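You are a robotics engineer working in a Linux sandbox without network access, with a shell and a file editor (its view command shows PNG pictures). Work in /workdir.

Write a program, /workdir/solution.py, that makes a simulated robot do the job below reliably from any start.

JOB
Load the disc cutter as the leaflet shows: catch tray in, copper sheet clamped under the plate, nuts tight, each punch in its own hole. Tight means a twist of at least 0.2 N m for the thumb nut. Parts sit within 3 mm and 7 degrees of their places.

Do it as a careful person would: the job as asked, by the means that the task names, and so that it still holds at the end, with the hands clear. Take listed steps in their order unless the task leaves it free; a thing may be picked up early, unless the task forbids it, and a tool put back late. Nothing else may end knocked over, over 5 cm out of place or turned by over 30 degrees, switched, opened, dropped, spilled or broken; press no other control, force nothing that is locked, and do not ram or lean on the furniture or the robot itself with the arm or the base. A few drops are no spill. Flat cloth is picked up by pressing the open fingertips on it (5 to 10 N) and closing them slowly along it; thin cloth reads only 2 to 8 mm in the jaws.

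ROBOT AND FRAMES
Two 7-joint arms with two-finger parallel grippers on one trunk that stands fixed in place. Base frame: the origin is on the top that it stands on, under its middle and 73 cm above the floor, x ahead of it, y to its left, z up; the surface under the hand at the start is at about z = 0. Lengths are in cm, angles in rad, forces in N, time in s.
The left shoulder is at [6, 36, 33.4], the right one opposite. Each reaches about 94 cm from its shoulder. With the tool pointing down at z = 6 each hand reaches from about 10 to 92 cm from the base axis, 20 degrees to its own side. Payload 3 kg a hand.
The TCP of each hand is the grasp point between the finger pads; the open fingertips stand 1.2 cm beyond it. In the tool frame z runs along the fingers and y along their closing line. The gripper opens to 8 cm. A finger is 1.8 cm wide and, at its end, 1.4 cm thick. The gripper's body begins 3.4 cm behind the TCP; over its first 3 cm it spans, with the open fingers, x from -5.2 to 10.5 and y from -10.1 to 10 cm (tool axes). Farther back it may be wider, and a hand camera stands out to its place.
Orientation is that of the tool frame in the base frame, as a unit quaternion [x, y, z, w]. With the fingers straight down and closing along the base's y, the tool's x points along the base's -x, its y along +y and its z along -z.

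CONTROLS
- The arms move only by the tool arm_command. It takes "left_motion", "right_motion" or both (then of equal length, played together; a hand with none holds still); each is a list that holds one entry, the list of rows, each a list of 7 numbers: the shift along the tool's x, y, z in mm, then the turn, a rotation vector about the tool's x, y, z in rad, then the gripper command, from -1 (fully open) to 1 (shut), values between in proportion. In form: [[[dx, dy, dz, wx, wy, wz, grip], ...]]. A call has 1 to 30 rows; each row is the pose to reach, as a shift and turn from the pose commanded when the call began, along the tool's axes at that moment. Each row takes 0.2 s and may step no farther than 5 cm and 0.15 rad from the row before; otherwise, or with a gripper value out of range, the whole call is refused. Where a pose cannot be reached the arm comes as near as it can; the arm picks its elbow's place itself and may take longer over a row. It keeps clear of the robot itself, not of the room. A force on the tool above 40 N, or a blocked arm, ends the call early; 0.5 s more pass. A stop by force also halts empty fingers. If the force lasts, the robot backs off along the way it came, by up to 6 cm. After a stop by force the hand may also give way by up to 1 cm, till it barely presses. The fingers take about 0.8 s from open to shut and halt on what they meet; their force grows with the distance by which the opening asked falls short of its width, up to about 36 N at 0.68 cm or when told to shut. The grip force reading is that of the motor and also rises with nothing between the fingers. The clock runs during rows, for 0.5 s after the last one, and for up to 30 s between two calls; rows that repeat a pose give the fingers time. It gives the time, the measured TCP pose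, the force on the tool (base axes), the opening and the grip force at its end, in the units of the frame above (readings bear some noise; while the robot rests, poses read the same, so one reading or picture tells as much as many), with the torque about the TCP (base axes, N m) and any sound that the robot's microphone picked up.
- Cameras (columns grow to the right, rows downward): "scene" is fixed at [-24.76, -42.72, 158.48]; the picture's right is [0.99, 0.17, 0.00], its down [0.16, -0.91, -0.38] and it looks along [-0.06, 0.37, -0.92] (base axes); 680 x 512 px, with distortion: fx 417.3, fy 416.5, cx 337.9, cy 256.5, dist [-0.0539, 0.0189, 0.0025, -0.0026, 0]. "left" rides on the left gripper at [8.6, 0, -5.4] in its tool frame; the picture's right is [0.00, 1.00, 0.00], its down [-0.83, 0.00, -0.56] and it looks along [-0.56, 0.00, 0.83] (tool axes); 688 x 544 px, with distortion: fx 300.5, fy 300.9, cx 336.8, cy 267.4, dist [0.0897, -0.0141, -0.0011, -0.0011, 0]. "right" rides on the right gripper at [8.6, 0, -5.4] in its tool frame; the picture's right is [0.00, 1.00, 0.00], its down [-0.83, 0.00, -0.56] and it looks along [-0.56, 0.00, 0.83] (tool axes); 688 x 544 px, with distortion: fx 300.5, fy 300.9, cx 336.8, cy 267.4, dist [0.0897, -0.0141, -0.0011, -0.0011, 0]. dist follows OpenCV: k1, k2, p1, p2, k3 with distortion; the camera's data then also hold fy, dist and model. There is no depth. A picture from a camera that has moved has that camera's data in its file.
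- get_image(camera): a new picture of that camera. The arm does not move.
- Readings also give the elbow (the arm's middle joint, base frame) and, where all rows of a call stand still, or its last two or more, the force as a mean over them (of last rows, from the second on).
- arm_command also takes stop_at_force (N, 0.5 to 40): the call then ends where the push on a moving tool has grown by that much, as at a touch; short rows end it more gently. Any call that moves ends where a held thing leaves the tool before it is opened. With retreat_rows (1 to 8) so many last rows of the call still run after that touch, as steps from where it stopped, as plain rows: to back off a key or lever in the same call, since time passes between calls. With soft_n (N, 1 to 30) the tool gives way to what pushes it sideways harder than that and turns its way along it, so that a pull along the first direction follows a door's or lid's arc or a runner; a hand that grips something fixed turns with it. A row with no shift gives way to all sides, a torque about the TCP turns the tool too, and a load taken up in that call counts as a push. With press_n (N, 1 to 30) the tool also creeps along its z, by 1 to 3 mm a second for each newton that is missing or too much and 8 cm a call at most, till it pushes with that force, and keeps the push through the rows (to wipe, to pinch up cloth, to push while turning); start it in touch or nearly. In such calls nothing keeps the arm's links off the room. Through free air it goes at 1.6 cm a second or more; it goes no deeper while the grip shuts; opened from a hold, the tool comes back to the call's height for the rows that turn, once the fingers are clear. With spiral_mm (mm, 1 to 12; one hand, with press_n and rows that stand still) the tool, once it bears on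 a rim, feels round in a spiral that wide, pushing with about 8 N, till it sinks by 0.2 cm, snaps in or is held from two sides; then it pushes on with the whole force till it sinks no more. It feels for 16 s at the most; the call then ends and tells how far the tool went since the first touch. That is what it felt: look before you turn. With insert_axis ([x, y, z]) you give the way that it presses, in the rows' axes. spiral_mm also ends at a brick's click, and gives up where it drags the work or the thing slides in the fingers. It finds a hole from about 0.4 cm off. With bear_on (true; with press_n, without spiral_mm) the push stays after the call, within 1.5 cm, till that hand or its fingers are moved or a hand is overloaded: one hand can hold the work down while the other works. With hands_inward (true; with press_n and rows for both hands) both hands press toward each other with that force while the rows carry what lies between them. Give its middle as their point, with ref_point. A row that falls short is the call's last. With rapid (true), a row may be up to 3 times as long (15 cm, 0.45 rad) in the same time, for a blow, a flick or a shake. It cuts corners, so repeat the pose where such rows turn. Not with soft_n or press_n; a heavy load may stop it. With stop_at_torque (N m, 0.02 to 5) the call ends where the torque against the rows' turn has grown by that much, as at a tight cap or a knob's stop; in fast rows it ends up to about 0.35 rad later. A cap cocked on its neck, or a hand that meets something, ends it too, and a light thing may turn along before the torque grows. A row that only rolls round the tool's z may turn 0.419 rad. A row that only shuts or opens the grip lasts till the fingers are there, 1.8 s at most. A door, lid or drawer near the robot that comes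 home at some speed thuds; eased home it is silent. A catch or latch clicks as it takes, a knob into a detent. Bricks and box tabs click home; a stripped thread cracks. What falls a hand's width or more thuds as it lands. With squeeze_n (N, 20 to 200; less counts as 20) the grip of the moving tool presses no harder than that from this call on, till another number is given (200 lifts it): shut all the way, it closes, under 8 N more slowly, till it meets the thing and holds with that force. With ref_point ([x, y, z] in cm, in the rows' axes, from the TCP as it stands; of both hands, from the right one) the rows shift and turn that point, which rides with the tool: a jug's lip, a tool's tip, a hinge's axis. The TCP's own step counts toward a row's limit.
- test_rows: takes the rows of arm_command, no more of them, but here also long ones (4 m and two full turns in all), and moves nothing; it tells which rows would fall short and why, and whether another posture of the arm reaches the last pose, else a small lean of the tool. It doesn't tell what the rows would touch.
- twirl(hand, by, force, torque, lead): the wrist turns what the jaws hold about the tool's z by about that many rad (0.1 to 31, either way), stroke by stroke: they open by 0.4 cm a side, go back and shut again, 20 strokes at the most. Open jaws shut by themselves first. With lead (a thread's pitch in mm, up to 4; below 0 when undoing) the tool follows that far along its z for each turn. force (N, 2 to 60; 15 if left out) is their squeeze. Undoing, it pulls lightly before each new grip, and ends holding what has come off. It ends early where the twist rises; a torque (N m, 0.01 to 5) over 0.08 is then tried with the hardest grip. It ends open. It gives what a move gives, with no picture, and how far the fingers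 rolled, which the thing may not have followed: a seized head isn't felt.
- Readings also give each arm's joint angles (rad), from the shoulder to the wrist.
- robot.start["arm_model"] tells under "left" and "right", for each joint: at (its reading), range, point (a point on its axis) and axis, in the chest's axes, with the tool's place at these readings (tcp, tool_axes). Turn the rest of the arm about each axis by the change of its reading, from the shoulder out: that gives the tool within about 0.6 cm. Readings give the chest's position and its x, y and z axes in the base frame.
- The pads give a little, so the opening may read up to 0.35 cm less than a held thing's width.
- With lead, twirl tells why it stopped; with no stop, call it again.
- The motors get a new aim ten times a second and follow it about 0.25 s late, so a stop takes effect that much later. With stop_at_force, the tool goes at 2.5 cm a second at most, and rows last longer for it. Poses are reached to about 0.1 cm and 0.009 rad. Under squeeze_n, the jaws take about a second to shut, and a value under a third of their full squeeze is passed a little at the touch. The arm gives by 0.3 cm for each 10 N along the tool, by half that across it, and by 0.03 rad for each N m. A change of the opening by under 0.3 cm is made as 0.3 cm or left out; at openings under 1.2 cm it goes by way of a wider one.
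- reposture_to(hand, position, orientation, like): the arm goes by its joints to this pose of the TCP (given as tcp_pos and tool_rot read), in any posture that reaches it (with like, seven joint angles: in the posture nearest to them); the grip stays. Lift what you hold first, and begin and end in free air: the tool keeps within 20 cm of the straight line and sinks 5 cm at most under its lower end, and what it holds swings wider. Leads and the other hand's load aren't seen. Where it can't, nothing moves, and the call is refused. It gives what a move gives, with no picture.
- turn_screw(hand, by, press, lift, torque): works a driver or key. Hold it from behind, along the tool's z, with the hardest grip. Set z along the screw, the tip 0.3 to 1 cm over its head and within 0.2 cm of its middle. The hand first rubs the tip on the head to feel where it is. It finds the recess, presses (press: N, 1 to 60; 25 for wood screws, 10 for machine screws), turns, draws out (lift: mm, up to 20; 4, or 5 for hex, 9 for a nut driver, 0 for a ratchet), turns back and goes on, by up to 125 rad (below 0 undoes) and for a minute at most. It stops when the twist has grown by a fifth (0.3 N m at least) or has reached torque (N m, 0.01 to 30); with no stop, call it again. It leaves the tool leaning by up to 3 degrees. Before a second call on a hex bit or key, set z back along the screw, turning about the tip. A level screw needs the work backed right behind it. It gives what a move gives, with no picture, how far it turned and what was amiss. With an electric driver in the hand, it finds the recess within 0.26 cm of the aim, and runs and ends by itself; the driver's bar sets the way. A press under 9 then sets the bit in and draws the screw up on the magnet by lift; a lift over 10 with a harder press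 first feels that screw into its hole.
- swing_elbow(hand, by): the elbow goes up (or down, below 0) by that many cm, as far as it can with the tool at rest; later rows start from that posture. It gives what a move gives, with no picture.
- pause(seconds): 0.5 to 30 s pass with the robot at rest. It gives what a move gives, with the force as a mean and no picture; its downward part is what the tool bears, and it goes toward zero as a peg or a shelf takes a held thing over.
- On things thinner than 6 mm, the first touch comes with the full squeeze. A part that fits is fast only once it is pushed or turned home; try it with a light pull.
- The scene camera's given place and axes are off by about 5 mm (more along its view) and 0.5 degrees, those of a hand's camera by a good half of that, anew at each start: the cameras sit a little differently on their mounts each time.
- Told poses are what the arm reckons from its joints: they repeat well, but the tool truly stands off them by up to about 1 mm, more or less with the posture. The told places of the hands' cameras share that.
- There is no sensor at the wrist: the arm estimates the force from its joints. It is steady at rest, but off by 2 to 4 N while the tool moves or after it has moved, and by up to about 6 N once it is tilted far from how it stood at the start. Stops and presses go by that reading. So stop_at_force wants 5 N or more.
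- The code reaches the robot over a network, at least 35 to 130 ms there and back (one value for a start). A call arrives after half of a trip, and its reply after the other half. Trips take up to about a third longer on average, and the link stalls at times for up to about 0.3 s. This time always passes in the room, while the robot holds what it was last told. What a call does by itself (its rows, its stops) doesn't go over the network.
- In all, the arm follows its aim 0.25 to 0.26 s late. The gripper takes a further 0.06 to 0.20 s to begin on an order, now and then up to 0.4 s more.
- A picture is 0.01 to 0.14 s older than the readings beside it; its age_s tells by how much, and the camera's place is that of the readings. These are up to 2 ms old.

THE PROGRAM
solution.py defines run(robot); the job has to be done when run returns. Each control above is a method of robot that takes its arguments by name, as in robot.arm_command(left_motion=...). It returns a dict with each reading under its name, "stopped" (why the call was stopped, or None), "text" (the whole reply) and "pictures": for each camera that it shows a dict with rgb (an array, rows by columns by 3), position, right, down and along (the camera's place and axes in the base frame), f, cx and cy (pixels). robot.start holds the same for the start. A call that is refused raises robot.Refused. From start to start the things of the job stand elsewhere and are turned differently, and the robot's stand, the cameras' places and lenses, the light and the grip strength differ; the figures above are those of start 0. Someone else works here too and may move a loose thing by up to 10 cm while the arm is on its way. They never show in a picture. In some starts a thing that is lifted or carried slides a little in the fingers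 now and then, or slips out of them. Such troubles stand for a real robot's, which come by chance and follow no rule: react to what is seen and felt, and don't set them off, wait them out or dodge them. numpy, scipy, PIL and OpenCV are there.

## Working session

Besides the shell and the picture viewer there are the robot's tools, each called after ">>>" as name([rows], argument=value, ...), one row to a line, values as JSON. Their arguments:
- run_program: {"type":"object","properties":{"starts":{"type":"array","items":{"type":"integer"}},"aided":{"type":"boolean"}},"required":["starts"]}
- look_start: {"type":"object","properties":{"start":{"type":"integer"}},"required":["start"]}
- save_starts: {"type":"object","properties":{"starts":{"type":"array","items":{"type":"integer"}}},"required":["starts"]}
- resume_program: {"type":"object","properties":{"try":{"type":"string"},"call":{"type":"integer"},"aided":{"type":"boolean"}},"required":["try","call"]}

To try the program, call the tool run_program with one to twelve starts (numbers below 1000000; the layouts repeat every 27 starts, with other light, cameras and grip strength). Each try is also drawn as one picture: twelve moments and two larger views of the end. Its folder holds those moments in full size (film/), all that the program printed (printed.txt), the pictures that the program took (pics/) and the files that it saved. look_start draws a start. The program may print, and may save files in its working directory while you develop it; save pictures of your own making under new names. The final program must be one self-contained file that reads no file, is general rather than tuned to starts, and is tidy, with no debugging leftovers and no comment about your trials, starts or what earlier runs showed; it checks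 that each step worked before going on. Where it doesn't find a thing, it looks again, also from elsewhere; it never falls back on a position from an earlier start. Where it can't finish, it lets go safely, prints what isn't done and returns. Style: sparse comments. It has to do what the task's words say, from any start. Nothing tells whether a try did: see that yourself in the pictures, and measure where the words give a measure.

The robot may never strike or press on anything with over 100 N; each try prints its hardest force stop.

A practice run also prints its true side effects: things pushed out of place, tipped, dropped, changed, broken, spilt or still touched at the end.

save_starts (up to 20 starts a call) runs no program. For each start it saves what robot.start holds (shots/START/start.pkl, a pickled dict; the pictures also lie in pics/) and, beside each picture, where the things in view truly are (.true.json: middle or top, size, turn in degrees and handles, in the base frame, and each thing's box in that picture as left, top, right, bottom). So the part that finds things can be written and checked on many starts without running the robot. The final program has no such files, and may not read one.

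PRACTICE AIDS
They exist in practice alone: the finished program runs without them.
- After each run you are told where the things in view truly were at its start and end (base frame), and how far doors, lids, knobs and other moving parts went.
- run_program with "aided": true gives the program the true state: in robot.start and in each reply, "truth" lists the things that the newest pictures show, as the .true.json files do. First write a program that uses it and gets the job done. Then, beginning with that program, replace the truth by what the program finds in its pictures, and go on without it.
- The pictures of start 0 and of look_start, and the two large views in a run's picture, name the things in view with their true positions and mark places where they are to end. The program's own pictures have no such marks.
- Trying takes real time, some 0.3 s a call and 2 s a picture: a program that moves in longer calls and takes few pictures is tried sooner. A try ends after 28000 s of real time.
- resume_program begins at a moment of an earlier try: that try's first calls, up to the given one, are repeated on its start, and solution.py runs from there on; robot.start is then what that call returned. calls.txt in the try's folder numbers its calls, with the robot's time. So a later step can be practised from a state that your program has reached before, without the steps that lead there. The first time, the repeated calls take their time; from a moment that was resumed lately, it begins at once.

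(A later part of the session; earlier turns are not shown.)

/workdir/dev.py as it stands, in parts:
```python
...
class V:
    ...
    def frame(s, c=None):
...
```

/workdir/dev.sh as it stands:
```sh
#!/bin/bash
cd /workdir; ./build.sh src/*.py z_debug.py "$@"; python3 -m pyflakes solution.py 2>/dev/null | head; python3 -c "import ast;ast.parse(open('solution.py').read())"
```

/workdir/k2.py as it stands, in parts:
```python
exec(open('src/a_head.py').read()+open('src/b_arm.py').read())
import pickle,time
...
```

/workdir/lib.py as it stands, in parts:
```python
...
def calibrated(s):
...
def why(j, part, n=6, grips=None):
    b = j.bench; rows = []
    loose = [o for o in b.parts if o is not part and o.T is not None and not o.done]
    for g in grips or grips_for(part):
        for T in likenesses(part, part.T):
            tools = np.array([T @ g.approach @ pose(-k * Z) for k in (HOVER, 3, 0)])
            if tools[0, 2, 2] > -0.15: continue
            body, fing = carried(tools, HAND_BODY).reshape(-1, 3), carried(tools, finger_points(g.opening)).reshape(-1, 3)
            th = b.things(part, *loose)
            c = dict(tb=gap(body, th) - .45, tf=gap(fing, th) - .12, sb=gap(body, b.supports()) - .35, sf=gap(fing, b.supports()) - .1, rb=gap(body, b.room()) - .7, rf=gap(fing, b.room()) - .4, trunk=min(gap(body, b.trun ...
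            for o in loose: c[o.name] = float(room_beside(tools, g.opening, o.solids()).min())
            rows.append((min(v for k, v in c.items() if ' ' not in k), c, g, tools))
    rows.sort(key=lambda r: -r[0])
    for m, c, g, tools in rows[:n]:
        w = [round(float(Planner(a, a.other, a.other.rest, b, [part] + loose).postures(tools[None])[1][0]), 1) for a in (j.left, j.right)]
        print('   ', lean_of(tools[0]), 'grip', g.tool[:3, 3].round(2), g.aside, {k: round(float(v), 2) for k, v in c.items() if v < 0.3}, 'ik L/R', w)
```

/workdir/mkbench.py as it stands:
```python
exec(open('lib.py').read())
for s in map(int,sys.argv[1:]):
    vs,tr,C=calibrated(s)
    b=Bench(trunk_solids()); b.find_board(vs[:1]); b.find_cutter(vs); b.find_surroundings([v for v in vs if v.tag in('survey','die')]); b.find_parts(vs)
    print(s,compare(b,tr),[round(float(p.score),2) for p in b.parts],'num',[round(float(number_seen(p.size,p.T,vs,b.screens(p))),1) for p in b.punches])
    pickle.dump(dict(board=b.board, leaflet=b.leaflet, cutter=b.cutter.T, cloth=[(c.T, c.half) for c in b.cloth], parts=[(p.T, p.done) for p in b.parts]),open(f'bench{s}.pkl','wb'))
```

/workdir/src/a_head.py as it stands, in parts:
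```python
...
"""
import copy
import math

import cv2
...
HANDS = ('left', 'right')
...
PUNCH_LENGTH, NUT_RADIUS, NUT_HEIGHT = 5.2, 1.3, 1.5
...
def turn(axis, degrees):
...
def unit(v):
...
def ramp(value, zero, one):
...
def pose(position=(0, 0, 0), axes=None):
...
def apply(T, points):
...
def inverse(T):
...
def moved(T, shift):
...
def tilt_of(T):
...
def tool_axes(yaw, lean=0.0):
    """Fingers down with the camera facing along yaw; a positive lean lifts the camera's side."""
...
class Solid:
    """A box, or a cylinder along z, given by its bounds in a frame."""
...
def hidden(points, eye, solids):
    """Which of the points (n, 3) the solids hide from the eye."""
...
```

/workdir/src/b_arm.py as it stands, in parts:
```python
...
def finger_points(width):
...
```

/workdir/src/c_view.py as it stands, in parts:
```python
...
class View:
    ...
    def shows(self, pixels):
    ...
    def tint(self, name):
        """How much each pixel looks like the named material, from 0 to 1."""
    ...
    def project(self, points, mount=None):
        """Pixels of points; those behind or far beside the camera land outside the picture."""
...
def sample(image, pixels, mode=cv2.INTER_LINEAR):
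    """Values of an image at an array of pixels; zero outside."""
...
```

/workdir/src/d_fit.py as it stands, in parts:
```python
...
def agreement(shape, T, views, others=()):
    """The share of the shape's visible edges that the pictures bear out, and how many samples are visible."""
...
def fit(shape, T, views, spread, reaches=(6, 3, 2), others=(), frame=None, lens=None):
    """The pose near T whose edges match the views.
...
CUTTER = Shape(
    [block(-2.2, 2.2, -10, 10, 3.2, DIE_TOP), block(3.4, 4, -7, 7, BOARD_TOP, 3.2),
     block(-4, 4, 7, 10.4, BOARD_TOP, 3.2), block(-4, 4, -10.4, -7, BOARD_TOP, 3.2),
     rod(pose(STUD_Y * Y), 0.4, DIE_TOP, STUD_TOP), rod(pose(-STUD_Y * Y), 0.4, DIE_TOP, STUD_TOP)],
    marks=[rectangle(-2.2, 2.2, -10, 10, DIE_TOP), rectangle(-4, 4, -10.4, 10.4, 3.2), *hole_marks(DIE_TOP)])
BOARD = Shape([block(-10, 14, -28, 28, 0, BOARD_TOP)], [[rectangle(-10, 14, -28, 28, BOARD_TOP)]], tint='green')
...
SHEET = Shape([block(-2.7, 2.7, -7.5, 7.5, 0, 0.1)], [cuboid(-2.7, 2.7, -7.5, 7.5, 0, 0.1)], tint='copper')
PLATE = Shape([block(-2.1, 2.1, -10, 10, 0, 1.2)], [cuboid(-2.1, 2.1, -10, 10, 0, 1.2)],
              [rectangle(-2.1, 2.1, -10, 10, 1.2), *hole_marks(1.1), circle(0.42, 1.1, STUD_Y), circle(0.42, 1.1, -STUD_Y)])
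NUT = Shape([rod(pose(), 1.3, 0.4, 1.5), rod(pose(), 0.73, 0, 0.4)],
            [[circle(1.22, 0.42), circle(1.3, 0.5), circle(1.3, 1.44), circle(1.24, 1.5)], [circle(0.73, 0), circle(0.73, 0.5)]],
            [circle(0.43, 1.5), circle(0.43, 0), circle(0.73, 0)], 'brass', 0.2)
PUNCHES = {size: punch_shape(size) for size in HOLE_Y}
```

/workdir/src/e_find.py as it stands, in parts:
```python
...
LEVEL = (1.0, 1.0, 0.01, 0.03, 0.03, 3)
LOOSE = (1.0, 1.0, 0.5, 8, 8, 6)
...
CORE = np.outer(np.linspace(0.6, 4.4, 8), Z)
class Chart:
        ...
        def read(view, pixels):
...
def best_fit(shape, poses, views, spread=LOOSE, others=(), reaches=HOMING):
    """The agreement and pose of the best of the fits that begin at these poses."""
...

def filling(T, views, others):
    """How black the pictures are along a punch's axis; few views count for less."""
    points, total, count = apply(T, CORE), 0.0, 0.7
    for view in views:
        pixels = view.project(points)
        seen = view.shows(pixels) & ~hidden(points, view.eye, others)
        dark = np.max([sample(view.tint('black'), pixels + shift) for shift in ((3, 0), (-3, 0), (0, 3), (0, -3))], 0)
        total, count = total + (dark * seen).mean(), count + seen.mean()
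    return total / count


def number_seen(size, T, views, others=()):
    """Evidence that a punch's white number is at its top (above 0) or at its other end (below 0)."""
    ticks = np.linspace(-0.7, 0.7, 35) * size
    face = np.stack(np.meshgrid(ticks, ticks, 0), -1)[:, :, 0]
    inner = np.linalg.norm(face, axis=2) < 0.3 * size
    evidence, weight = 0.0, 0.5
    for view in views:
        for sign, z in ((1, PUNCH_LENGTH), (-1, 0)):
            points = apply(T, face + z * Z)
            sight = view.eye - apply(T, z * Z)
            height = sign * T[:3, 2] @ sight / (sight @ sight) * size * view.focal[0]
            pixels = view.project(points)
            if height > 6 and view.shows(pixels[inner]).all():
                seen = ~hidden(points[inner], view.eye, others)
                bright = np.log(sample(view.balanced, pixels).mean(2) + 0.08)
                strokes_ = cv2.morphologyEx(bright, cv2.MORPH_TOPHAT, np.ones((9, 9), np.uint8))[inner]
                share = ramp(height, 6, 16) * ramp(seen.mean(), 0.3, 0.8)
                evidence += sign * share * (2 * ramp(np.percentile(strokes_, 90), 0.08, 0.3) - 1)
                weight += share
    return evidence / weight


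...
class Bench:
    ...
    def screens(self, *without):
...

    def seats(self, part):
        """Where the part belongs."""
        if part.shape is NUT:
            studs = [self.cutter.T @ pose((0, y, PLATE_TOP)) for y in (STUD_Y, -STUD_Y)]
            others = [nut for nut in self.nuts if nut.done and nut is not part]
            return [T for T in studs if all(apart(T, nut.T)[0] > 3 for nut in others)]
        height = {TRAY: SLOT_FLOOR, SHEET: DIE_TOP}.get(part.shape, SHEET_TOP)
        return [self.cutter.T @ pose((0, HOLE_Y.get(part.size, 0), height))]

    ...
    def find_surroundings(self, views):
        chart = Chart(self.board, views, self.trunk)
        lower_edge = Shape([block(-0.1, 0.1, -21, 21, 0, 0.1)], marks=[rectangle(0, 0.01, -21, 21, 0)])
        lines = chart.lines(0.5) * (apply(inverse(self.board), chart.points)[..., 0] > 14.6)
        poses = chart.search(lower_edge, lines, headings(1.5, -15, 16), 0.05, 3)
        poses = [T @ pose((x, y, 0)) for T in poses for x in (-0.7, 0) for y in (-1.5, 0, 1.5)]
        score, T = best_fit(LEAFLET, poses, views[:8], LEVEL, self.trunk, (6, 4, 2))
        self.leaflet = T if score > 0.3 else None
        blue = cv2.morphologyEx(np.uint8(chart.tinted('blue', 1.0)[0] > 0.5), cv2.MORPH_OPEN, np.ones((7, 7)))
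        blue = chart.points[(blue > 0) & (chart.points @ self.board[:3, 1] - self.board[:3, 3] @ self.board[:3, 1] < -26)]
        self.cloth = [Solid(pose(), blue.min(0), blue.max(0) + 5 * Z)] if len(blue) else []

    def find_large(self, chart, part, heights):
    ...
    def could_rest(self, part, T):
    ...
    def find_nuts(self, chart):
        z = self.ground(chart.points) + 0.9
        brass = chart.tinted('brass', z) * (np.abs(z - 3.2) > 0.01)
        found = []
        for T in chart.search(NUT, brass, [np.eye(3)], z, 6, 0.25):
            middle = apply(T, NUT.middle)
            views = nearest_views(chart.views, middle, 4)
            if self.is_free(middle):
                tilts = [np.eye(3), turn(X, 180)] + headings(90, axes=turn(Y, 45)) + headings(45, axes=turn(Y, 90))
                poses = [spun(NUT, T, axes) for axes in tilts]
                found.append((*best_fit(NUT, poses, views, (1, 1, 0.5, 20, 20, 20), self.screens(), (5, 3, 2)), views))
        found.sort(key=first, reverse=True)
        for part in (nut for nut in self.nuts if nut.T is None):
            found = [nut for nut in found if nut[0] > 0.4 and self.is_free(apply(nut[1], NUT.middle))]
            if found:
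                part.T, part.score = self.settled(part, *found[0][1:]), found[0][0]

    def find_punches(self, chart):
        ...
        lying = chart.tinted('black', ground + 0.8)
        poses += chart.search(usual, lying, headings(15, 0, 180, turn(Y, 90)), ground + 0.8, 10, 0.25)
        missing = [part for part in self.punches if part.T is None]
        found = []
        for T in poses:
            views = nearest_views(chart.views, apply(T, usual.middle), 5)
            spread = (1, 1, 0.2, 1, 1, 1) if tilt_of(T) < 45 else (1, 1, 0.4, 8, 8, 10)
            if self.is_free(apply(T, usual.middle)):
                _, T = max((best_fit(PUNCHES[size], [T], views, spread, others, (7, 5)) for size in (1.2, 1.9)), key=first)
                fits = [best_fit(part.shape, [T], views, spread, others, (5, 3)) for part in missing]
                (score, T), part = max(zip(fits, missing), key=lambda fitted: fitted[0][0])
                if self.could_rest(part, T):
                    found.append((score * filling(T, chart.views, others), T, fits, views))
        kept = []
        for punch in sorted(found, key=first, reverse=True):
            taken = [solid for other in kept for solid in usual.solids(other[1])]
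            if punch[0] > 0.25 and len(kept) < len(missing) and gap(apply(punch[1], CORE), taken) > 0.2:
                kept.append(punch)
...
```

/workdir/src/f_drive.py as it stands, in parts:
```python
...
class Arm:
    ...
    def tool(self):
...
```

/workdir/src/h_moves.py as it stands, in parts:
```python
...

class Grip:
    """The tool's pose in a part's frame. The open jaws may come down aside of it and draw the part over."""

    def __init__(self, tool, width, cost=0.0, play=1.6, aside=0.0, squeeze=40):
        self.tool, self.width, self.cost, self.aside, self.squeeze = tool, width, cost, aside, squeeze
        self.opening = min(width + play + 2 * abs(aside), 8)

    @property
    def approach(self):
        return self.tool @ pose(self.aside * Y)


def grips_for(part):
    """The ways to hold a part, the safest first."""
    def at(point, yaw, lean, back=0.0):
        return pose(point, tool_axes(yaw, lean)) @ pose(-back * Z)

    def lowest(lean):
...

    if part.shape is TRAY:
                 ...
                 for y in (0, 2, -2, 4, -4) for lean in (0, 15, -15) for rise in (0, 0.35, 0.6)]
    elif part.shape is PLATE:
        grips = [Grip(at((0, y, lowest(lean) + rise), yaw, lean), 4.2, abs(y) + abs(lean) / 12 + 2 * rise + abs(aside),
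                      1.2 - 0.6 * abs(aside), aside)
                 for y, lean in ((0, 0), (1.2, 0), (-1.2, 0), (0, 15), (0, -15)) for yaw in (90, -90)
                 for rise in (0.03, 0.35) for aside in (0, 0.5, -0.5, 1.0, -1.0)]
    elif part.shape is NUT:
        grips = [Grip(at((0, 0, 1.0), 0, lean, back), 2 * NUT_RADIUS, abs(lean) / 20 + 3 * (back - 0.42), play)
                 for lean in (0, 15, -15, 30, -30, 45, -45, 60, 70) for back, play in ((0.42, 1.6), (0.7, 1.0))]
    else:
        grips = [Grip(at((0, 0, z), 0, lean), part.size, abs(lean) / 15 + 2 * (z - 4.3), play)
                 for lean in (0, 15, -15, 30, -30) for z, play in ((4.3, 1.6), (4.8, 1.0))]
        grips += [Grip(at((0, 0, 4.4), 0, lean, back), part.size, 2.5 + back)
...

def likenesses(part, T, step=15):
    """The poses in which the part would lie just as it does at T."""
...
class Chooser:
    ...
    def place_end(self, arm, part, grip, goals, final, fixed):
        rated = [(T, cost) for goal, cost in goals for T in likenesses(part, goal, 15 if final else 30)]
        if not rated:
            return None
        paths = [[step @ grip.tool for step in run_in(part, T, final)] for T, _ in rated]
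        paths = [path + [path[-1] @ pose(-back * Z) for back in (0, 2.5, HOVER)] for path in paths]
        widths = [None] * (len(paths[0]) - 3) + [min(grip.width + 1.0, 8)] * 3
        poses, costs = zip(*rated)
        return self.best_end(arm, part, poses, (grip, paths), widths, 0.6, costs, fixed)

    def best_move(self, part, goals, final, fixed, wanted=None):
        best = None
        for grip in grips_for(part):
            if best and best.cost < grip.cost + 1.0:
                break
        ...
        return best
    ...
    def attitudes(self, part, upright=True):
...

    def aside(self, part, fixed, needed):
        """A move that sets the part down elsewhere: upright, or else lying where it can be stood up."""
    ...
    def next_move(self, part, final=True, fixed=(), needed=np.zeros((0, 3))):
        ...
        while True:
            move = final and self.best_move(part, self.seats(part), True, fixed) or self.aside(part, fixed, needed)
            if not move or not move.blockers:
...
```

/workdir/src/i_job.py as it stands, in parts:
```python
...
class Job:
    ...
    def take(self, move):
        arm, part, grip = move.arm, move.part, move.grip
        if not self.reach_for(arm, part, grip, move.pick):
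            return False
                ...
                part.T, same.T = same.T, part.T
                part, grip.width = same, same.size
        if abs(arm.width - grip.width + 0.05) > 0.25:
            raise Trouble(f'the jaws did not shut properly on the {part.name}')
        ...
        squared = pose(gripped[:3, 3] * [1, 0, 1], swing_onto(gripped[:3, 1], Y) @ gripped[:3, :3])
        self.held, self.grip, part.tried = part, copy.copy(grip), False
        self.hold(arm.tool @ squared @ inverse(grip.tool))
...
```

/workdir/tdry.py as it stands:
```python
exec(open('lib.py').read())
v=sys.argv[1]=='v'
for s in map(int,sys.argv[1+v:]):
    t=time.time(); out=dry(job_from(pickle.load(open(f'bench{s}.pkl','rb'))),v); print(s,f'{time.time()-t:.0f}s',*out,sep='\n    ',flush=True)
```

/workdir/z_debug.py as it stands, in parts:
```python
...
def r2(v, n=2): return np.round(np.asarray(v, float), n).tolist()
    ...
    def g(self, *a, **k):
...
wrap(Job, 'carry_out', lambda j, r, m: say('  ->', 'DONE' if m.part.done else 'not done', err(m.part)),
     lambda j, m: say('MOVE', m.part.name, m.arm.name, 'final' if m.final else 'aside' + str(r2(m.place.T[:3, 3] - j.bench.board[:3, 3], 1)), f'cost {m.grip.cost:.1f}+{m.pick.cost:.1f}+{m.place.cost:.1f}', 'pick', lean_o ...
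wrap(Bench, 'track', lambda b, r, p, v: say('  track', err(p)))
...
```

View /workdir/v.png

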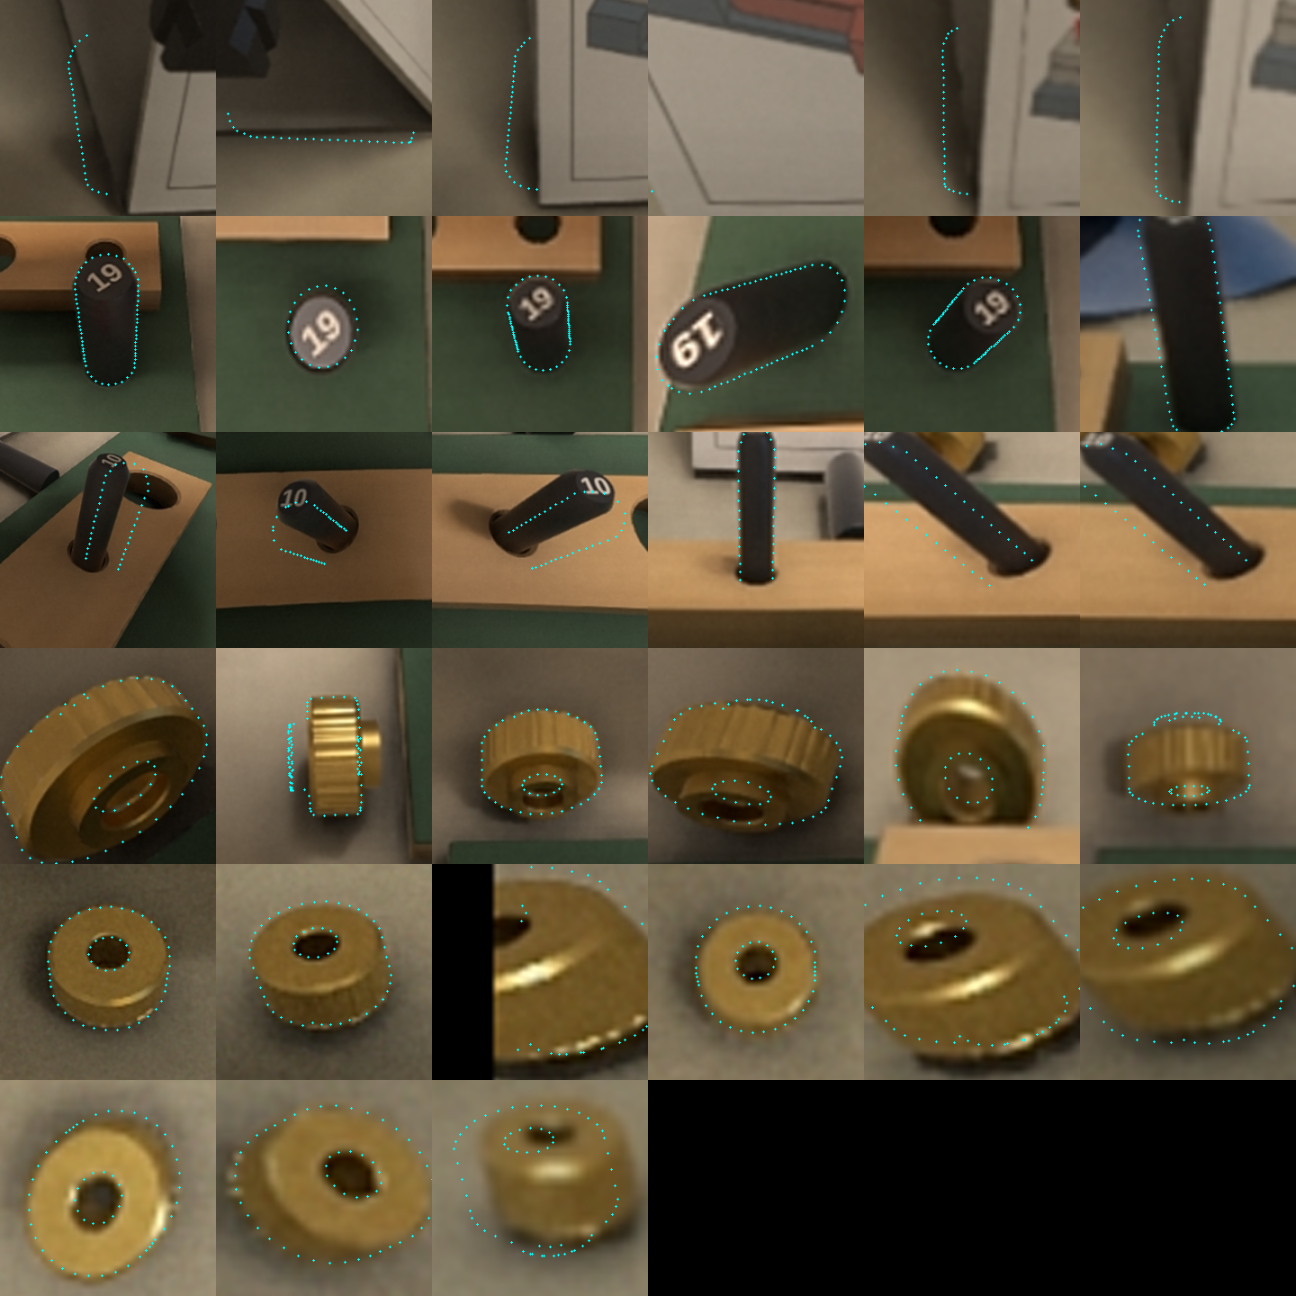

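```bash
cd /workdir && cat > t.py <<'EOF'
exec(open('lib.py').read())
for s in (11,29,10,0,5):
    vs,tr,C=calibrated(s)
    for h in HANDS:
        hv=[v for v in vs if v.hand==h and v.tag in('die','survey')]
        T=fit(CUTTER,C,hv,LEVEL)
        B=fit(BOARD,C,hv,LEVEL)
        print(s,h,hv[0].lens.mount.round(3),(T[:3,3]-C[:3,3]).round(2),[round(float(agreement(CUTTER,T,[v])[0]),2) for v in hv],'board',(B[:3,3]-C[:3,3]).round(2),[round(float(agreement(BOARD,B,[v])[0]),2) for v in hv],round(float(hv[0].noise),3))
EOF
python3 t.py
```

```text
11 left [ 0.21   0.115  0.3    0.007  0.    -0.007] [-0.04 -0.22 -0.  ] [0.92, 0.58, 0.7, 0.7, 0.79, 0.8] board [-0.06 -0.23 -0.06] [0.8, 0.91, 0.66, 0.64, 0.73, 0.48] 0.008
11 right [-0.083  0.404 -0.433 -0.002  0.002  0.004] [ 0.1  -0.07  0.  ] [0.8, 0.89, 0.88, 0.76, 0.75, 0.81, 0.79] board [ 0.1  -0.04 -0.07] [0.79, 0.86, 0.95, 0.79, 0.68, 0.81, 0.8] 0.008
29 left [-0.172 -0.004  0.174 -0.003  0.003  0.   ] [-0.04 -0.07  0.  ] [0.85, 0.77, 0.71, 0.76, 0.81, 0.76] board [-0.02 -0.05 -0.05] [0.76, 0.91, 0.73, 0.85, 0.7, 0.58] 0.005
29 right [-0.044  0.052  0.353 -0.005  0.003 -0.006] [0.02 0.05 0.  ] [0.83, 0.9, 0.83, 0.74, 0.77, 0.82, 0.78] board [ 0.04  0.05 -0.05] [0.78, 0.8, 0.89, 0.77, 0.87, 0.69, 0.56] 0.004
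10 left [ 0.083 -0.239 -0.733 -0.001 -0.001 -0.003] [-0.09  0.14  0.  ] [0.83, 0.75, 0.74, 0.75, 0.75, 0.76] board [-0.09  0.12 -0.04] [0.65, 0.96, 0.73, 0.8, 0.71, 0.45] 0.008
10 right [ 0.006  0.221 -0.143  0.008 -0.006  0.004] [-0.07  0.06  0.  ] [0.79, 0.84, 0.81, 0.71, 0.72, 0.74, 0.73] board [-0.09  0.06 -0.07] [0.77, 0.8, 0.97, 0.79, 0.74, 0.51, 0.5] 0.009Traceback (most recent call last):
  File "/workdir/t.py", line 8, in <module>
    print(s,h,hv[0].lens.mount.round(3),(T[:3,3]-C[:3,3]).round(2),[round(float(agreement(CUTTER,T,[v])[0]),2) for v in hv],'board',(B[:3,3]-C[:3,3]).round(2),[round(float(agreement(BOARD,B,[v])[0]),2) for v in hv],round(float(hv[0].noise),3))
              ~~^^^
IndexError: list index out of range
```

```bash
cd /workdir && python3 - <<'EOF'
p='src/e_find.py'; s=open(p).read()
old=s[s.index("def filling("):s.index("def number_seen(")]
new='''def filling(T, views, others):
    """How black the pictures are along a punch's axis; few views count for less."""
    points, total, count = apply(T, CORE), 0.0, 0.7
    for view in views:
        pixels = view.project(points)
        side_on = np.linalg.norm(np.cross(unit(view.eye - points[4]), T[:3, 2]))
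        seen = (view.shows(pixels) & ~hidden(points, view.eye, others)) * ramp(side_on, 0.25, 0.6)
        dark = np.max([sample(view.tint('black'), pixels + shift) for shift in ((3, 0), (-3, 0), (0, 3), (0, -3))], 0)
        total, count = total + (dark * seen).mean(), count + seen.mean()
    return total / count


'''
s=s.replace(old,new)
old=s[s.index("                _, T = max((best_fit(PUNCHES[size]"):s.index("        kept = []\n")]
new='''                _, better = max((best_fit(PUNCHES[size], [T], views, spread, others, (7, 5)) for size in (1.2, 1.9)), key=first)
                if filling(better, chart.views, others) > 0.3:
                    fits = [best_fit(part.shape, [T, better], views, spread, others, (5, 4, 3)) for part in missing]
                    fits = [(score * self.could_rest(part, T), T) for (score, T), part in zip(fits, missing)]
                    score, T = max(fits, key=first)
                    found.append((score * filling(T, chart.views, others), T, fits, views))
'''
s=s.replace(old,new)
s=s.replace("""                found.append((*best_fit(NUT, poses, views, (1, 1, 0.5, 20, 20, 20), self.screens(), (5, 3, 2)), views))
""","""                _, T = best_fit(NUT, poses, views, (1, 1, 0.5, 20, 20, 20), self.screens(), (5, 3, 2))
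                flipped = T @ pose(1.94 * Z, turn(X, 180))
                found.append((*best_fit(NUT, [T, flipped], views, LOOSE, self.screens(), (4, 3, 2)), views))
""")
s=s.replace("""        self.cloth = [Solid(pose(), blue.min(0), blue.max(0) + 5 * Z)] if len(blue) else []
""","""        heaps = (((0, 0, 0), 2.5), ((2.5, 2.5, 0), 4.5)) if len(blue) > 1500 else ()
        self.cloth = [Solid(pose(), blue.min(0) + inset, blue.max(0) - inset + top * Z) for inset, top in heaps]
""")
open(p,'w').write(s)

p='src/h_moves.py'; s=open(p).read()
old=s[s.index("class Grip:"):s.index("def grips_for(")]
new='''class Grip:
    """The tool's pose in a part's frame. The open jaws may come aside of it or rolled, and draw the part over."""

    def __init__(self, tool, width, cost=0.0, play=1.6, aside=0.0, roll=0.0, squeeze=40):
        self.tool, self.width, self.cost, self.squeeze = tool, width, cost, squeeze
        self.approach = tool @ pose(aside * Y, turn(X, roll))
        self.opening = min(width + play + 2 * abs(aside), 8)


'''
s=s.replace(old,new)
s=s.replace('''    def at(point, yaw, lean, back=0.0):
        return pose(point, tool_axes(yaw, lean)) @ pose(-back * Z)
''','''    def at(point, yaw, lean, back=0.0, shift=0.0):
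        return pose(point, tool_axes(yaw, lean)) @ pose((shift, 0, -back))
''')
old=s[s.index("    elif part.shape is PLATE:"):s.index("    else:\n        grips = [Grip(at((0, 0, z), 0, lean), part.size")]
new='''    elif part.shape is PLATE:
        holds = [(0, 0), (1.2, 0), (-1.2, 0)] + [(side * y, -side * lean) for side in (1, -1) for y, lean in ((0, 15), (1.2, 30), (2.8, 30))]
        offsets = [(aside, 0) for aside in (0, 0.5, -0.5, 1, -1)] + [(aside, roll) for aside in (0, 0.6, -0.6) for roll in (7, -7)]
        grips = [Grip(at((0, y, lowest(lean) + rise), yaw, lean * yaw / 90), 4.2,
                      abs(y) + abs(lean) / 12 + 2 * rise + abs(aside) + abs(roll) / 4, 1.2 - 0.6 * abs(aside), aside, roll)
                 for y, lean in holds for yaw in (90, -90) for rise in (0.03, 0.35) for aside, roll in offsets]
    elif part.shape is NUT:
        grips = [Grip(at((0, 0, 1.0), 0, lean, back, shift), 2 * NUT_RADIUS, abs(lean) / 20 + 3 * (back - 0.42) + 2 * abs(shift), play)
                 for lean in (0, 15, -15, 30, -30, 45, -45, 60, 70)
                 for back, shift, play in ((0.42, 0, 1.6), (0.7, 0, 1.0), (0.6, 0.45, 1.0), (0.6, -0.45, 1.0))]
'''
s=s.replace(old,new)
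old=s[s.index("    def aside(self, part, fixed, needed):"):s.index("    def seats(self, part):")]
new='''    def springboards(self, part, spots, onward):
        """The first few spots from which onward() finds a move for the part, with its cost added."""
        origin, good = part.T, []
        for T, cost in spots:
            part.T = T
            move = onward()
            good += [(T, cost + move.cost)] if move else []
            if len(good) == 4:
                break
        part.T = origin
        return good

    def aside(self, part, final, fixed, needed):
        """A move that sets the part down elsewhere: upright, or else lying where it can be stood up."""
        def to_seat():
            return self.best_move(part, self.seats(part), True, fixed)

        def stand_up():
            return self.best_move(part, self.spots(part, self.attitudes(part), count=6), False, self.bench.parts)

        spots = self.spots(part, self.attitudes(part), needed, 12)
        move = self.best_move(part, self.springboards(part, spots, to_seat) if final else spots, False, fixed)
        if move or not part.size or tilt_of(part.T) < 45:
            return move
        spots = self.spots(part, self.attitudes(part, False), needed, 48)
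        return self.best_move(part, self.springboards(part, spots, stand_up), False, fixed)

'''
s=s.replace(old,new)
s=s.replace("or self.aside(part, fixed, needed)","or self.aside(part, final, fixed, needed)")
s=s.replace("""        best = None
        for grip in grips_for(part):
            if best and""","""        best = None
        for grip in grips_for(part) if goals else ():
            if best and""")
s=s.replace("def best_move(self, part, goals, final, fixed, wanted=None):","def best_move(self, part, goals, final, fixed):")
s=s.replace("def grips_for(part):","@functools.cache\ndef grips_for(part):")
s=s.replace("""        rated = [(T, cost) for goal, cost in goals for T in likenesses(part, goal, 15 if final else 30)]
        if not rated:
            return None
""","""        rated = [(T, cost) for goal, cost in goals for T in likenesses(part, goal, 15 if final else 30)]
        if not rated:
            return None
        if not (final or part.size or part.shape is SHEET):
            drop = np.clip(0.2 - apply(grip.tool, finger_points(grip.width))[:, 2].min(), 0, 0.8)
            rated = [(moved(T, drop * Z), cost) for T, cost in rated]
""")
open(p,'w').write(s)
p='src/a_head.py'; s=open(p).read(); s=s.replace("import copy\n","import copy\nimport functools\n"); open(p,'w').write(s)
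p='src/i_job.py'; s=open(p).read()
s=s.replace("""                part, grip.width = same, same.size
        if abs(arm.width - grip.width + 0.05) > 0.25:""","""                part, grip.width = same, same.size
        if abs(arm.width - grip.width + 0.05) > 0.25:""").replace("arm, part, grip = move.arm, move.part, move.grip\n","arm, part, grip = move.arm, move.part, copy.copy(move.grip)\n").replace("self.held, self.grip, part.tried = part, copy.copy(grip), False","self.held, self.grip, part.tried = part, grip, False")
open(p,'w').write(s)
for p in ('z_debug.py','lib.py'):
    s=open(p).read(); s=s.replace("m.grip.aside)","r2((inverse(m.grip.tool) @ m.grip.approach)[1, 2:], 2))").replace("g.tool[:3, 3].round(2), g.aside,","g.tool[:3, 3].round(2), (inverse(g.tool) @ g.approach)[1, 2:].round(2),"); open(p,'w').write(s)
EOF
./dev.sh
export OMP_NUM_THREADS=1 OPENBLAS_NUM_THREADS=1
python3 mkbench.py 5 1 0 10 7 26 > o1.txt 2>&1 & python3 mkbench.py 21 11 4 25 29 44 > o2.txt 2>&1; wait; cat o1.txt o2.txt | cut -c1-250 | sed 's/num.*//'
(timeout 900 python3 tdry.py 0 10 7 26 5 1 > o1.txt 2>&1 & timeout 900 python3 tdry.py 11 21 25 44 4 > o2.txt 2>&1 &) 
```

```text
5 ['16 mm punch top->[1.0, 0.0] at x17'] [0.75, 0.84, 0.77, 0.77, 0.75, 0.73, 0.7, 0.64, 0.6, 0.72, 0.8] 
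1 ['16 mm punch top->[-1.0, 0.0] at x-13', '22 mm punch top->[-1.0, -0.0] at x-14'] [0.65, 0.89, 0.86, 0.82, 0.78, 0.67, 0.67, 0.69, 0.51, 0.63, 0.37] 
0 [] [0.69, 0.9, 0.89, 0.87, 0.83, 0.69, 0.63, 0.75, 0.77, 0.71, 0.74] 
10 [] [0.67, 0.82, 0.78, 0.77, 0.73, 0.56, 0.54, 0.49, 0.66, 0.66, 0.52] 
7 ['14 mm punch top->[-1.0, 0.0] at x-13'] [0.72, 0.89, 0.86, 0.86, 0.83, 0.59, 0.7, 0.53, 0.76, 0.5, 0.77] 
26 ['14 mm punch top->[-1.0, 0.0] at x-12'] [0.68, 0.91, 0.83, 0.89, 0.8, 0.65, 0.58, 0.57, 0.75, 0.7, 0.74] 
21 ['19 mm punch top->[1.0, 0.1] at x17', '22 mm punch top->[-1.0, -0.0] at x-14'] [0.65, 0.91, 0.83, 0.9, 0.77, 0.55, 0.47, 0.74, 0.78, 0.61, 0.46] 
11 ['BAD thumb nut e[-0.21, -0.29, -0.05] tilt 0/0 dy 0.0 s0.72'] [0.64, 0.6, 0.65, 0.72, 0.72, 0.4, 0.66, 0.56, 0.64, 0.54, 0.53] 
4 ['16 mm punch top->[1.0, 0.0] at x17', '22 mm punch top->[1.0, 0.1] at x17'] [0.74, 0.88, 0.82, 0.9, 0.76, 0.64, 0.6, 0.72, 0.5, 0.68, 0.47] 
25 ['22 mm punch top->[-1.0, 0.0] at x-13'] [0.73, 0.87, 0.83, 0.87, 0.85, 0.69, 0.7, 0.69, 0.78, 0.75, 0.54] 
29 [] [0.71, 0.78, 0.75, 0.81, 0.74, 0.59, 0.52, 0.54, 0.59, 0.61, 0.64] 
44 ['22 mm punch top->[1.0, 0.0] at x17'] [0.73, 0.8, 0.77, 0.84, 0.8, 0.63, 0.6, 0.66, 0.73, 0.65, 0.49] 
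```

>>> run_program(starts=[13], aided=true)

```text
start 13: the program ran to its end; ended at 1323 s after 587 calls; force stops 0; side effects: none; picture: runs/017_start13/film.png
truly, at the start (base frame, cm): catch tray middle [25.3, -11.4, 1.8], turned -90.0 degrees; copper sheet middle [24.0, 29.1, 2.2], turned -90.0 degrees; guide plate middle [39.1, 9.1, 2.3], turned -90.0 degrees; ten millimetre punch middle [38.6, 29.1, 3.5], turned -90.0 degrees; twelve millimetre punch middle [38.6, -6.3, 3.5], turned -90.0 degrees; fourteen millimetre punch middle [33.0, -18.3, 3.5], turned 148.0 degrees; sixteen millimetre punch middle [34.1, 44.4, 2.6], turned 154.0 degrees; nineteen millimetre punch middle [52.6, -19.6, 2.6], turned 51.0 degrees; twenty-two millimetre punch middle [50.9, 33.4, 2.6], turned 60.0 degrees; thumb nut middle [34.6, 35.6, 1.7], turned 77.0 degrees; thumb nut middle [53.3, 40.6, 0.8], turned -29.0 degrees; leaflet middle [54.5, 6.8, 13.3], turned -91.0 degrees; disc cutter base middle [28.6, 9.1, 4.5], turned -90.0 degrees; green work board middle [30.6, 9.1, 1.2], turned -90.0 degrees
truly, at the end (base frame, cm): catch tray middle [27.2, 9.1, 2.2], turned -90.0 degrees; copper sheet middle [28.6, 9.1, 5.2], turned -90.0 degrees; guide plate middle [39.1, 9.1, 2.3], turned -90.0 degrees; twelve millimetre punch middle [38.6, -6.3, 3.5], turned -90.0 degrees; fourteen millimetre punch middle [33.0, -18.3, 3.5], turned 148.0 degrees; sixteen millimetre punch middle [34.1, 44.4, 2.6], turned 154.0 degrees; nineteen millimetre punch middle [52.6, -19.6, 2.6], turned 51.0 degrees; blue cloth middle [40.1, -36.9, 1.6], its own corners [[44.8, -46.9, 0.5], [39.6, -37.2, 0.1], [31.0, -25.8, 0.1], [46.8, -38.8, 0.1]], 26% lying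 open
Looking again: the guide plate cannot be taken.
Looking again: the guide plate cannot be taken.
Looking again: the guide plate cannot be taken.
Looking again: the guide plate cannot be taken.
Looking again: the guide plate cannot be taken.
Looking again: the guide plate cannot be taken.
Looking again: the guide plate cannot be taken.
Looking again: the guide plate cannot be taken.
Looking again: the guide plate cannot be taken.
Looking again: the guide plate cannot be taken.
Looking again: the guide plate cannot be taken.
Not done: guide plate not in place, thumb nut not in place, thumb nut not in place, 10 mm punch not in place, 12 mm punch not in place, 14 mm punch not in place, 16 mm punch not in place, 19 mm punch not in place, 22 mm punch not in place, nuts not tight.
587 calls 181 pictures 1323.3 s, cpu 722
```

```bash
cd /workdir; awk '/SURVEY/{n++} n<2' runs/017_start13/log.txt | cut -c1-230; cat o1.txt o2.txt
```

```text
[49 63s cpu24] SURVEY cutter base at[0.0, -0.0, 4.5] tilt 0 s0.00 ERR[-0.08, 0.08, -0.08] truetilt 0 dyaw 0.1 leaflet [16.3, -2.2]
[49 63s cpu24]     catch tray at[-3.3, -20.6, 1.8] tilt 0 s0.71 ERR[-0.12, -0.02, -0.05] truetilt 0 dyaw 0.2
[49 63s cpu24]     copper sheet at[-4.7, 20.0, 2.2] tilt 0 s0.77 ERR[-0.13, 0.11, -0.09] truetilt 0 dyaw 0.1
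[49 63s cpu24]     guide plate at[10.5, -0.0, 2.3] tilt 0 s0.73 ERR[-0.04, 0.07, -0.07] truetilt 0 dyaw 0.0
[49 63s cpu24]     thumb nut at[24.6, 31.6, 0.8] tilt 0 s0.69 ERR[-0.21, 0.14, -0.05] truetilt 0
[49 63s cpu24]     thumb nut at[5.9, 26.6, 1.6] tilt 0 s0.66 ERR[-0.15, 0.18, -0.11] truetilt 0
[49 63s cpu24]     10 mm punch at[10.1, 20.0, 3.6] tilt 0 s0.54 ERR[-0.02, 0.06, -0.0] truetilt 0
[49 63s cpu24]     12 mm punch at[10.0, -15.4, 3.6] tilt 0 s0.52 ERR[-0.05, 0.08, 0.0] truetilt 0
[49 63s cpu24]     14 mm punch at[4.4, -27.5, 3.5] tilt 0 s0.60 ERR[-0.07, 0.01, -0.06] truetilt 0
[49 63s cpu24]     16 mm punch at[5.4, 35.4, 2.7] tilt 0 s0.55 ERR[-0.16, 0.14, 0.0] truetilt 0
[49 63s cpu24]     19 mm punch at[24.1, -28.8, 2.7] tilt 0 s0.60 ERR[0.06, -0.02, -0.0] truetilt 0
[49 63s cpu24]     22 mm punch at[22.4, 24.3, 2.7] tilt 0 s0.58 ERR[0.05, 0.14, -0.01] truetilt 0
[49 63s cpu26] MOVE catch tray left final cost 1.8+0.0+1.3 pick yaw -180 lean 30 place yaw -180 lean 30 grip [-4.85, 0.0, 1.71] [0.0, 0.0]
[54 94s cpu26]   track catch tray at[-3.3, -20.5, 1.9] tilt 0 s0.92 ERR[-0.08, 0.09, 0.06] truetilt 0 dyaw 0.1
[57 98s cpu26]   track catch tray at[-3.3, -20.5, 2.0] tilt 0 s0.90 ERR[-0.08, 0.09, 0.1] truetilt 0 dyaw 0.1
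[61 105s cpu26]   sight catch tray at[-3.3, -20.5, 8.9] tilt 0 s0.90 ERR[-0.07, 0.13, 0.09] truetilt 0 dyaw 0.3 change [0.0, -0.05, -0.01] 0.2 w 1.54 | cutter 
[65 109s cpu27]   sight catch tray at[-7.6, 0.0, 9.2] tilt 0 s0.90 ERR[-0.09, 0.13, 0.12] truetilt 0 dyaw 0.1 change [-0.02, 0.0, 0.05] -0.0 w 1.54 | cutter [-0.04, 0.13, -0.07] truetilt 0 dyaw 0.2
[68 112s cpu27]   sight catch tray at[-7.6, -0.0, 4.7] tilt 0 s0.90 ERR[0.0, 0.06, 0.09] truetilt 0 dyaw 0.1 change [0.02, 0.02, -0.03] 0.2 w 1.54 | cutter [-0.04, 0.09, -0.03] truetilt 0 dyaw 0.2
[71 124s cpu27]   lower True short [-0.07, -0.01, 0.17] F [-2.1, -1.8, 5.7]
[77 135s cpu27]   seat True catch tray at[-1.4, -0.0, 2.3] tilt 0 s0.78 ERR[-0.09, 0.07, 0.07] truetilt 0 dyaw 0.1 rel [-0.04, -0.01, 1.36]
[77 135s cpu27]   -> DONE catch tray at[-1.4, -0.0, 2.3] tilt 0 s0.78 ERR[-0.09, 0.07, 0.07] truetilt 0 dyaw 0.1
[77 135s cpu27] MOVE copper sheet right final cost 0.8+0.5+1.1 pick yaw 90 lean 0 place yaw 90 lean -0 grip [0.0, -4.0, 0.32] [0.0, 0.0]
[84 145s cpu27]   track copper sheet at[-4.6, 19.9, 2.3] tilt 0 s0.95 ERR[-0.07, -0.02, 0.01] truetilt 0 dyaw -0.1
[87 150s cpu27]   track copper sheet at[-4.6, 19.9, 2.2] tilt 0 s0.93 ERR[-0.07, 0.01, -0.01] truetilt 0 dyaw -0.1
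[92 157s cpu28]   sight copper sheet at[-4.6, 19.9, 9.2] tilt 0 s0.93 ERR[-0.0, 0.0, 0.02] truetilt 0 dyaw -0.1 change [-0.08, 0.04, 0.01] -0.1 w 5.34 | cutter 
[96 161s cpu28]   sight copper sheet at[-0.1, 0.0, 12.2] tilt 0 s0.93 ERR[-0.06, 0.01, 0.03] truetilt 0 dyaw -0.5 change [0.01, 0.04, -0.0] 0.0 w 5.34 | cutter [-0.06, 0.02, -0.02] truetilt 0 dyaw -0.0
[99 164s cpu28]   sight copper sheet at[-0.0, -0.0, 8.8] tilt 0 s0.93 ERR[-0.09, 0.05, -0.0] truetilt 0 dyaw 0.1 change [-0.01, -0.02, -0.02] -0.2 w 5.34 | cutter [-0.06, 0.02, -0.02] truetilt 0 dyaw -0.1
[101 171s cpu28]   lower True short [-0.04, -0.01, 0.0] F [0.7, 1.9, -1.8]
[107 181s cpu28]   seat True copper sheet at[-0.1, -0.1, 5.2] tilt 0 s0.90 ERR[-0.17, -0.01, -0.03] truetilt 0 dyaw -0.1 rel [0.13, -0.01, 5.15]
[107 181s cpu28]   -> DONE copper sheet at[-0.1, -0.1, 5.2] tilt 0 s0.90 ERR[-0.17, -0.01, -0.03] truetilt 0 dyaw -0.1
[107 181s cpu75] TROUBLE the guide plate cannot be taken
0
    35s
    TROUBLE the catch tray cannot be taken 35s
10
    8s
    thumb nut r  c4.3+1.4+0.4 y-1 l21>y-90 l70 1s
7
    483s
    22 mm punch r ASIDE[-21.0, -5.0, 0.0] T0 c0.0+0.0+0.6 y107 l-0>y-180 l-0 3s
    12 mm punch r  c0.0+0.0+0.0 y90 l0>y120 l0 142s
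    10 mm punch l  c0.0+0.0+2.0 y-45 l0>y-90 l-0 161s
    TROUBLE the 14 mm punch cannot be taken 171s
26
    157s
    thumb nut r ASIDE[28.0, -29.0, 0.0] T0 c0.0+0.1+1.3 y158 l-0>y120 l0 4s
    TROUBLE the catch tray cannot be taken 153s
11
    16s
    TROUBLE the guide plate cannot be taken 15s
21
    108s
    14 mm punch l ASIDE[-17.0, -24.0, 0.0] T0 c0.0+0.0+0.8 y-133 l-0>y-120 l-0 4s
    22 mm punch r ASIDE[-12.0, -6.0, 1.0] T89 c3.5+0.2+5.6 y1 l0>y45 l0 35s
    22 mm punch l  c3.2+1.2+1.4 y45 l-20>y-135 l70 3s
    19 mm punch l ASIDE[-12.0, -14.0, 1.0] T89 c3.5+0.1+5.9 y-177 l0>y-45 l0 51s
    19 mm punch r ASIDE[-17.0, -6.0, 0.0] T0 c3.2+1.2+2.2 y-45 l-20>y-60 l70 11s
25
    51s
    22 mm punch l ASIDE[19.0, 31.0, 1.0] T90 c3.5+0.8+6.0 y-2 l-2>y-45 l-0 43s
    thumb nut r  c3.5+0.2+0.6 y0 l17>y-165 l70 1s
    22 mm punch l  c3.2+0.1+1.4 y-45 l-20>y-135 l70 1s
44
    40s
    22 mm punch r ASIDE[-14.0, -6.0, 1.0] T90 c3.5+1.9+5.9 y0 l0>y90 l0 33s
    22 mm punch r  c3.2+0.7+0.3 y-90 l-24>y45 l66 1s
4
    632s
    catch tray l  c1.3+0.0+2.6 y-108 l0>y180 l-0 3s
    22 mm punch l ASIDE[-4.0, -21.0, 2.0] T90 c4.0+1.9+9.6 y7 l0>y45 l0 101s
    22 mm punch l  c3.2+1.0+1.6 y-135 l-16>y-45 l74 4s
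    14 mm punch l  c2.0+1.1+0.1 y-164 l-30>y-120 l-30 114s
    12 mm punch r  c0.0+0.0+1.0 y90 l-0>y90 l0 129s
    10 mm punch r  c0.0+0.0+1.3 y121 l0>y90 l0 142s
    TROUBLE the 16 mm punch cannot be taken 137s
```

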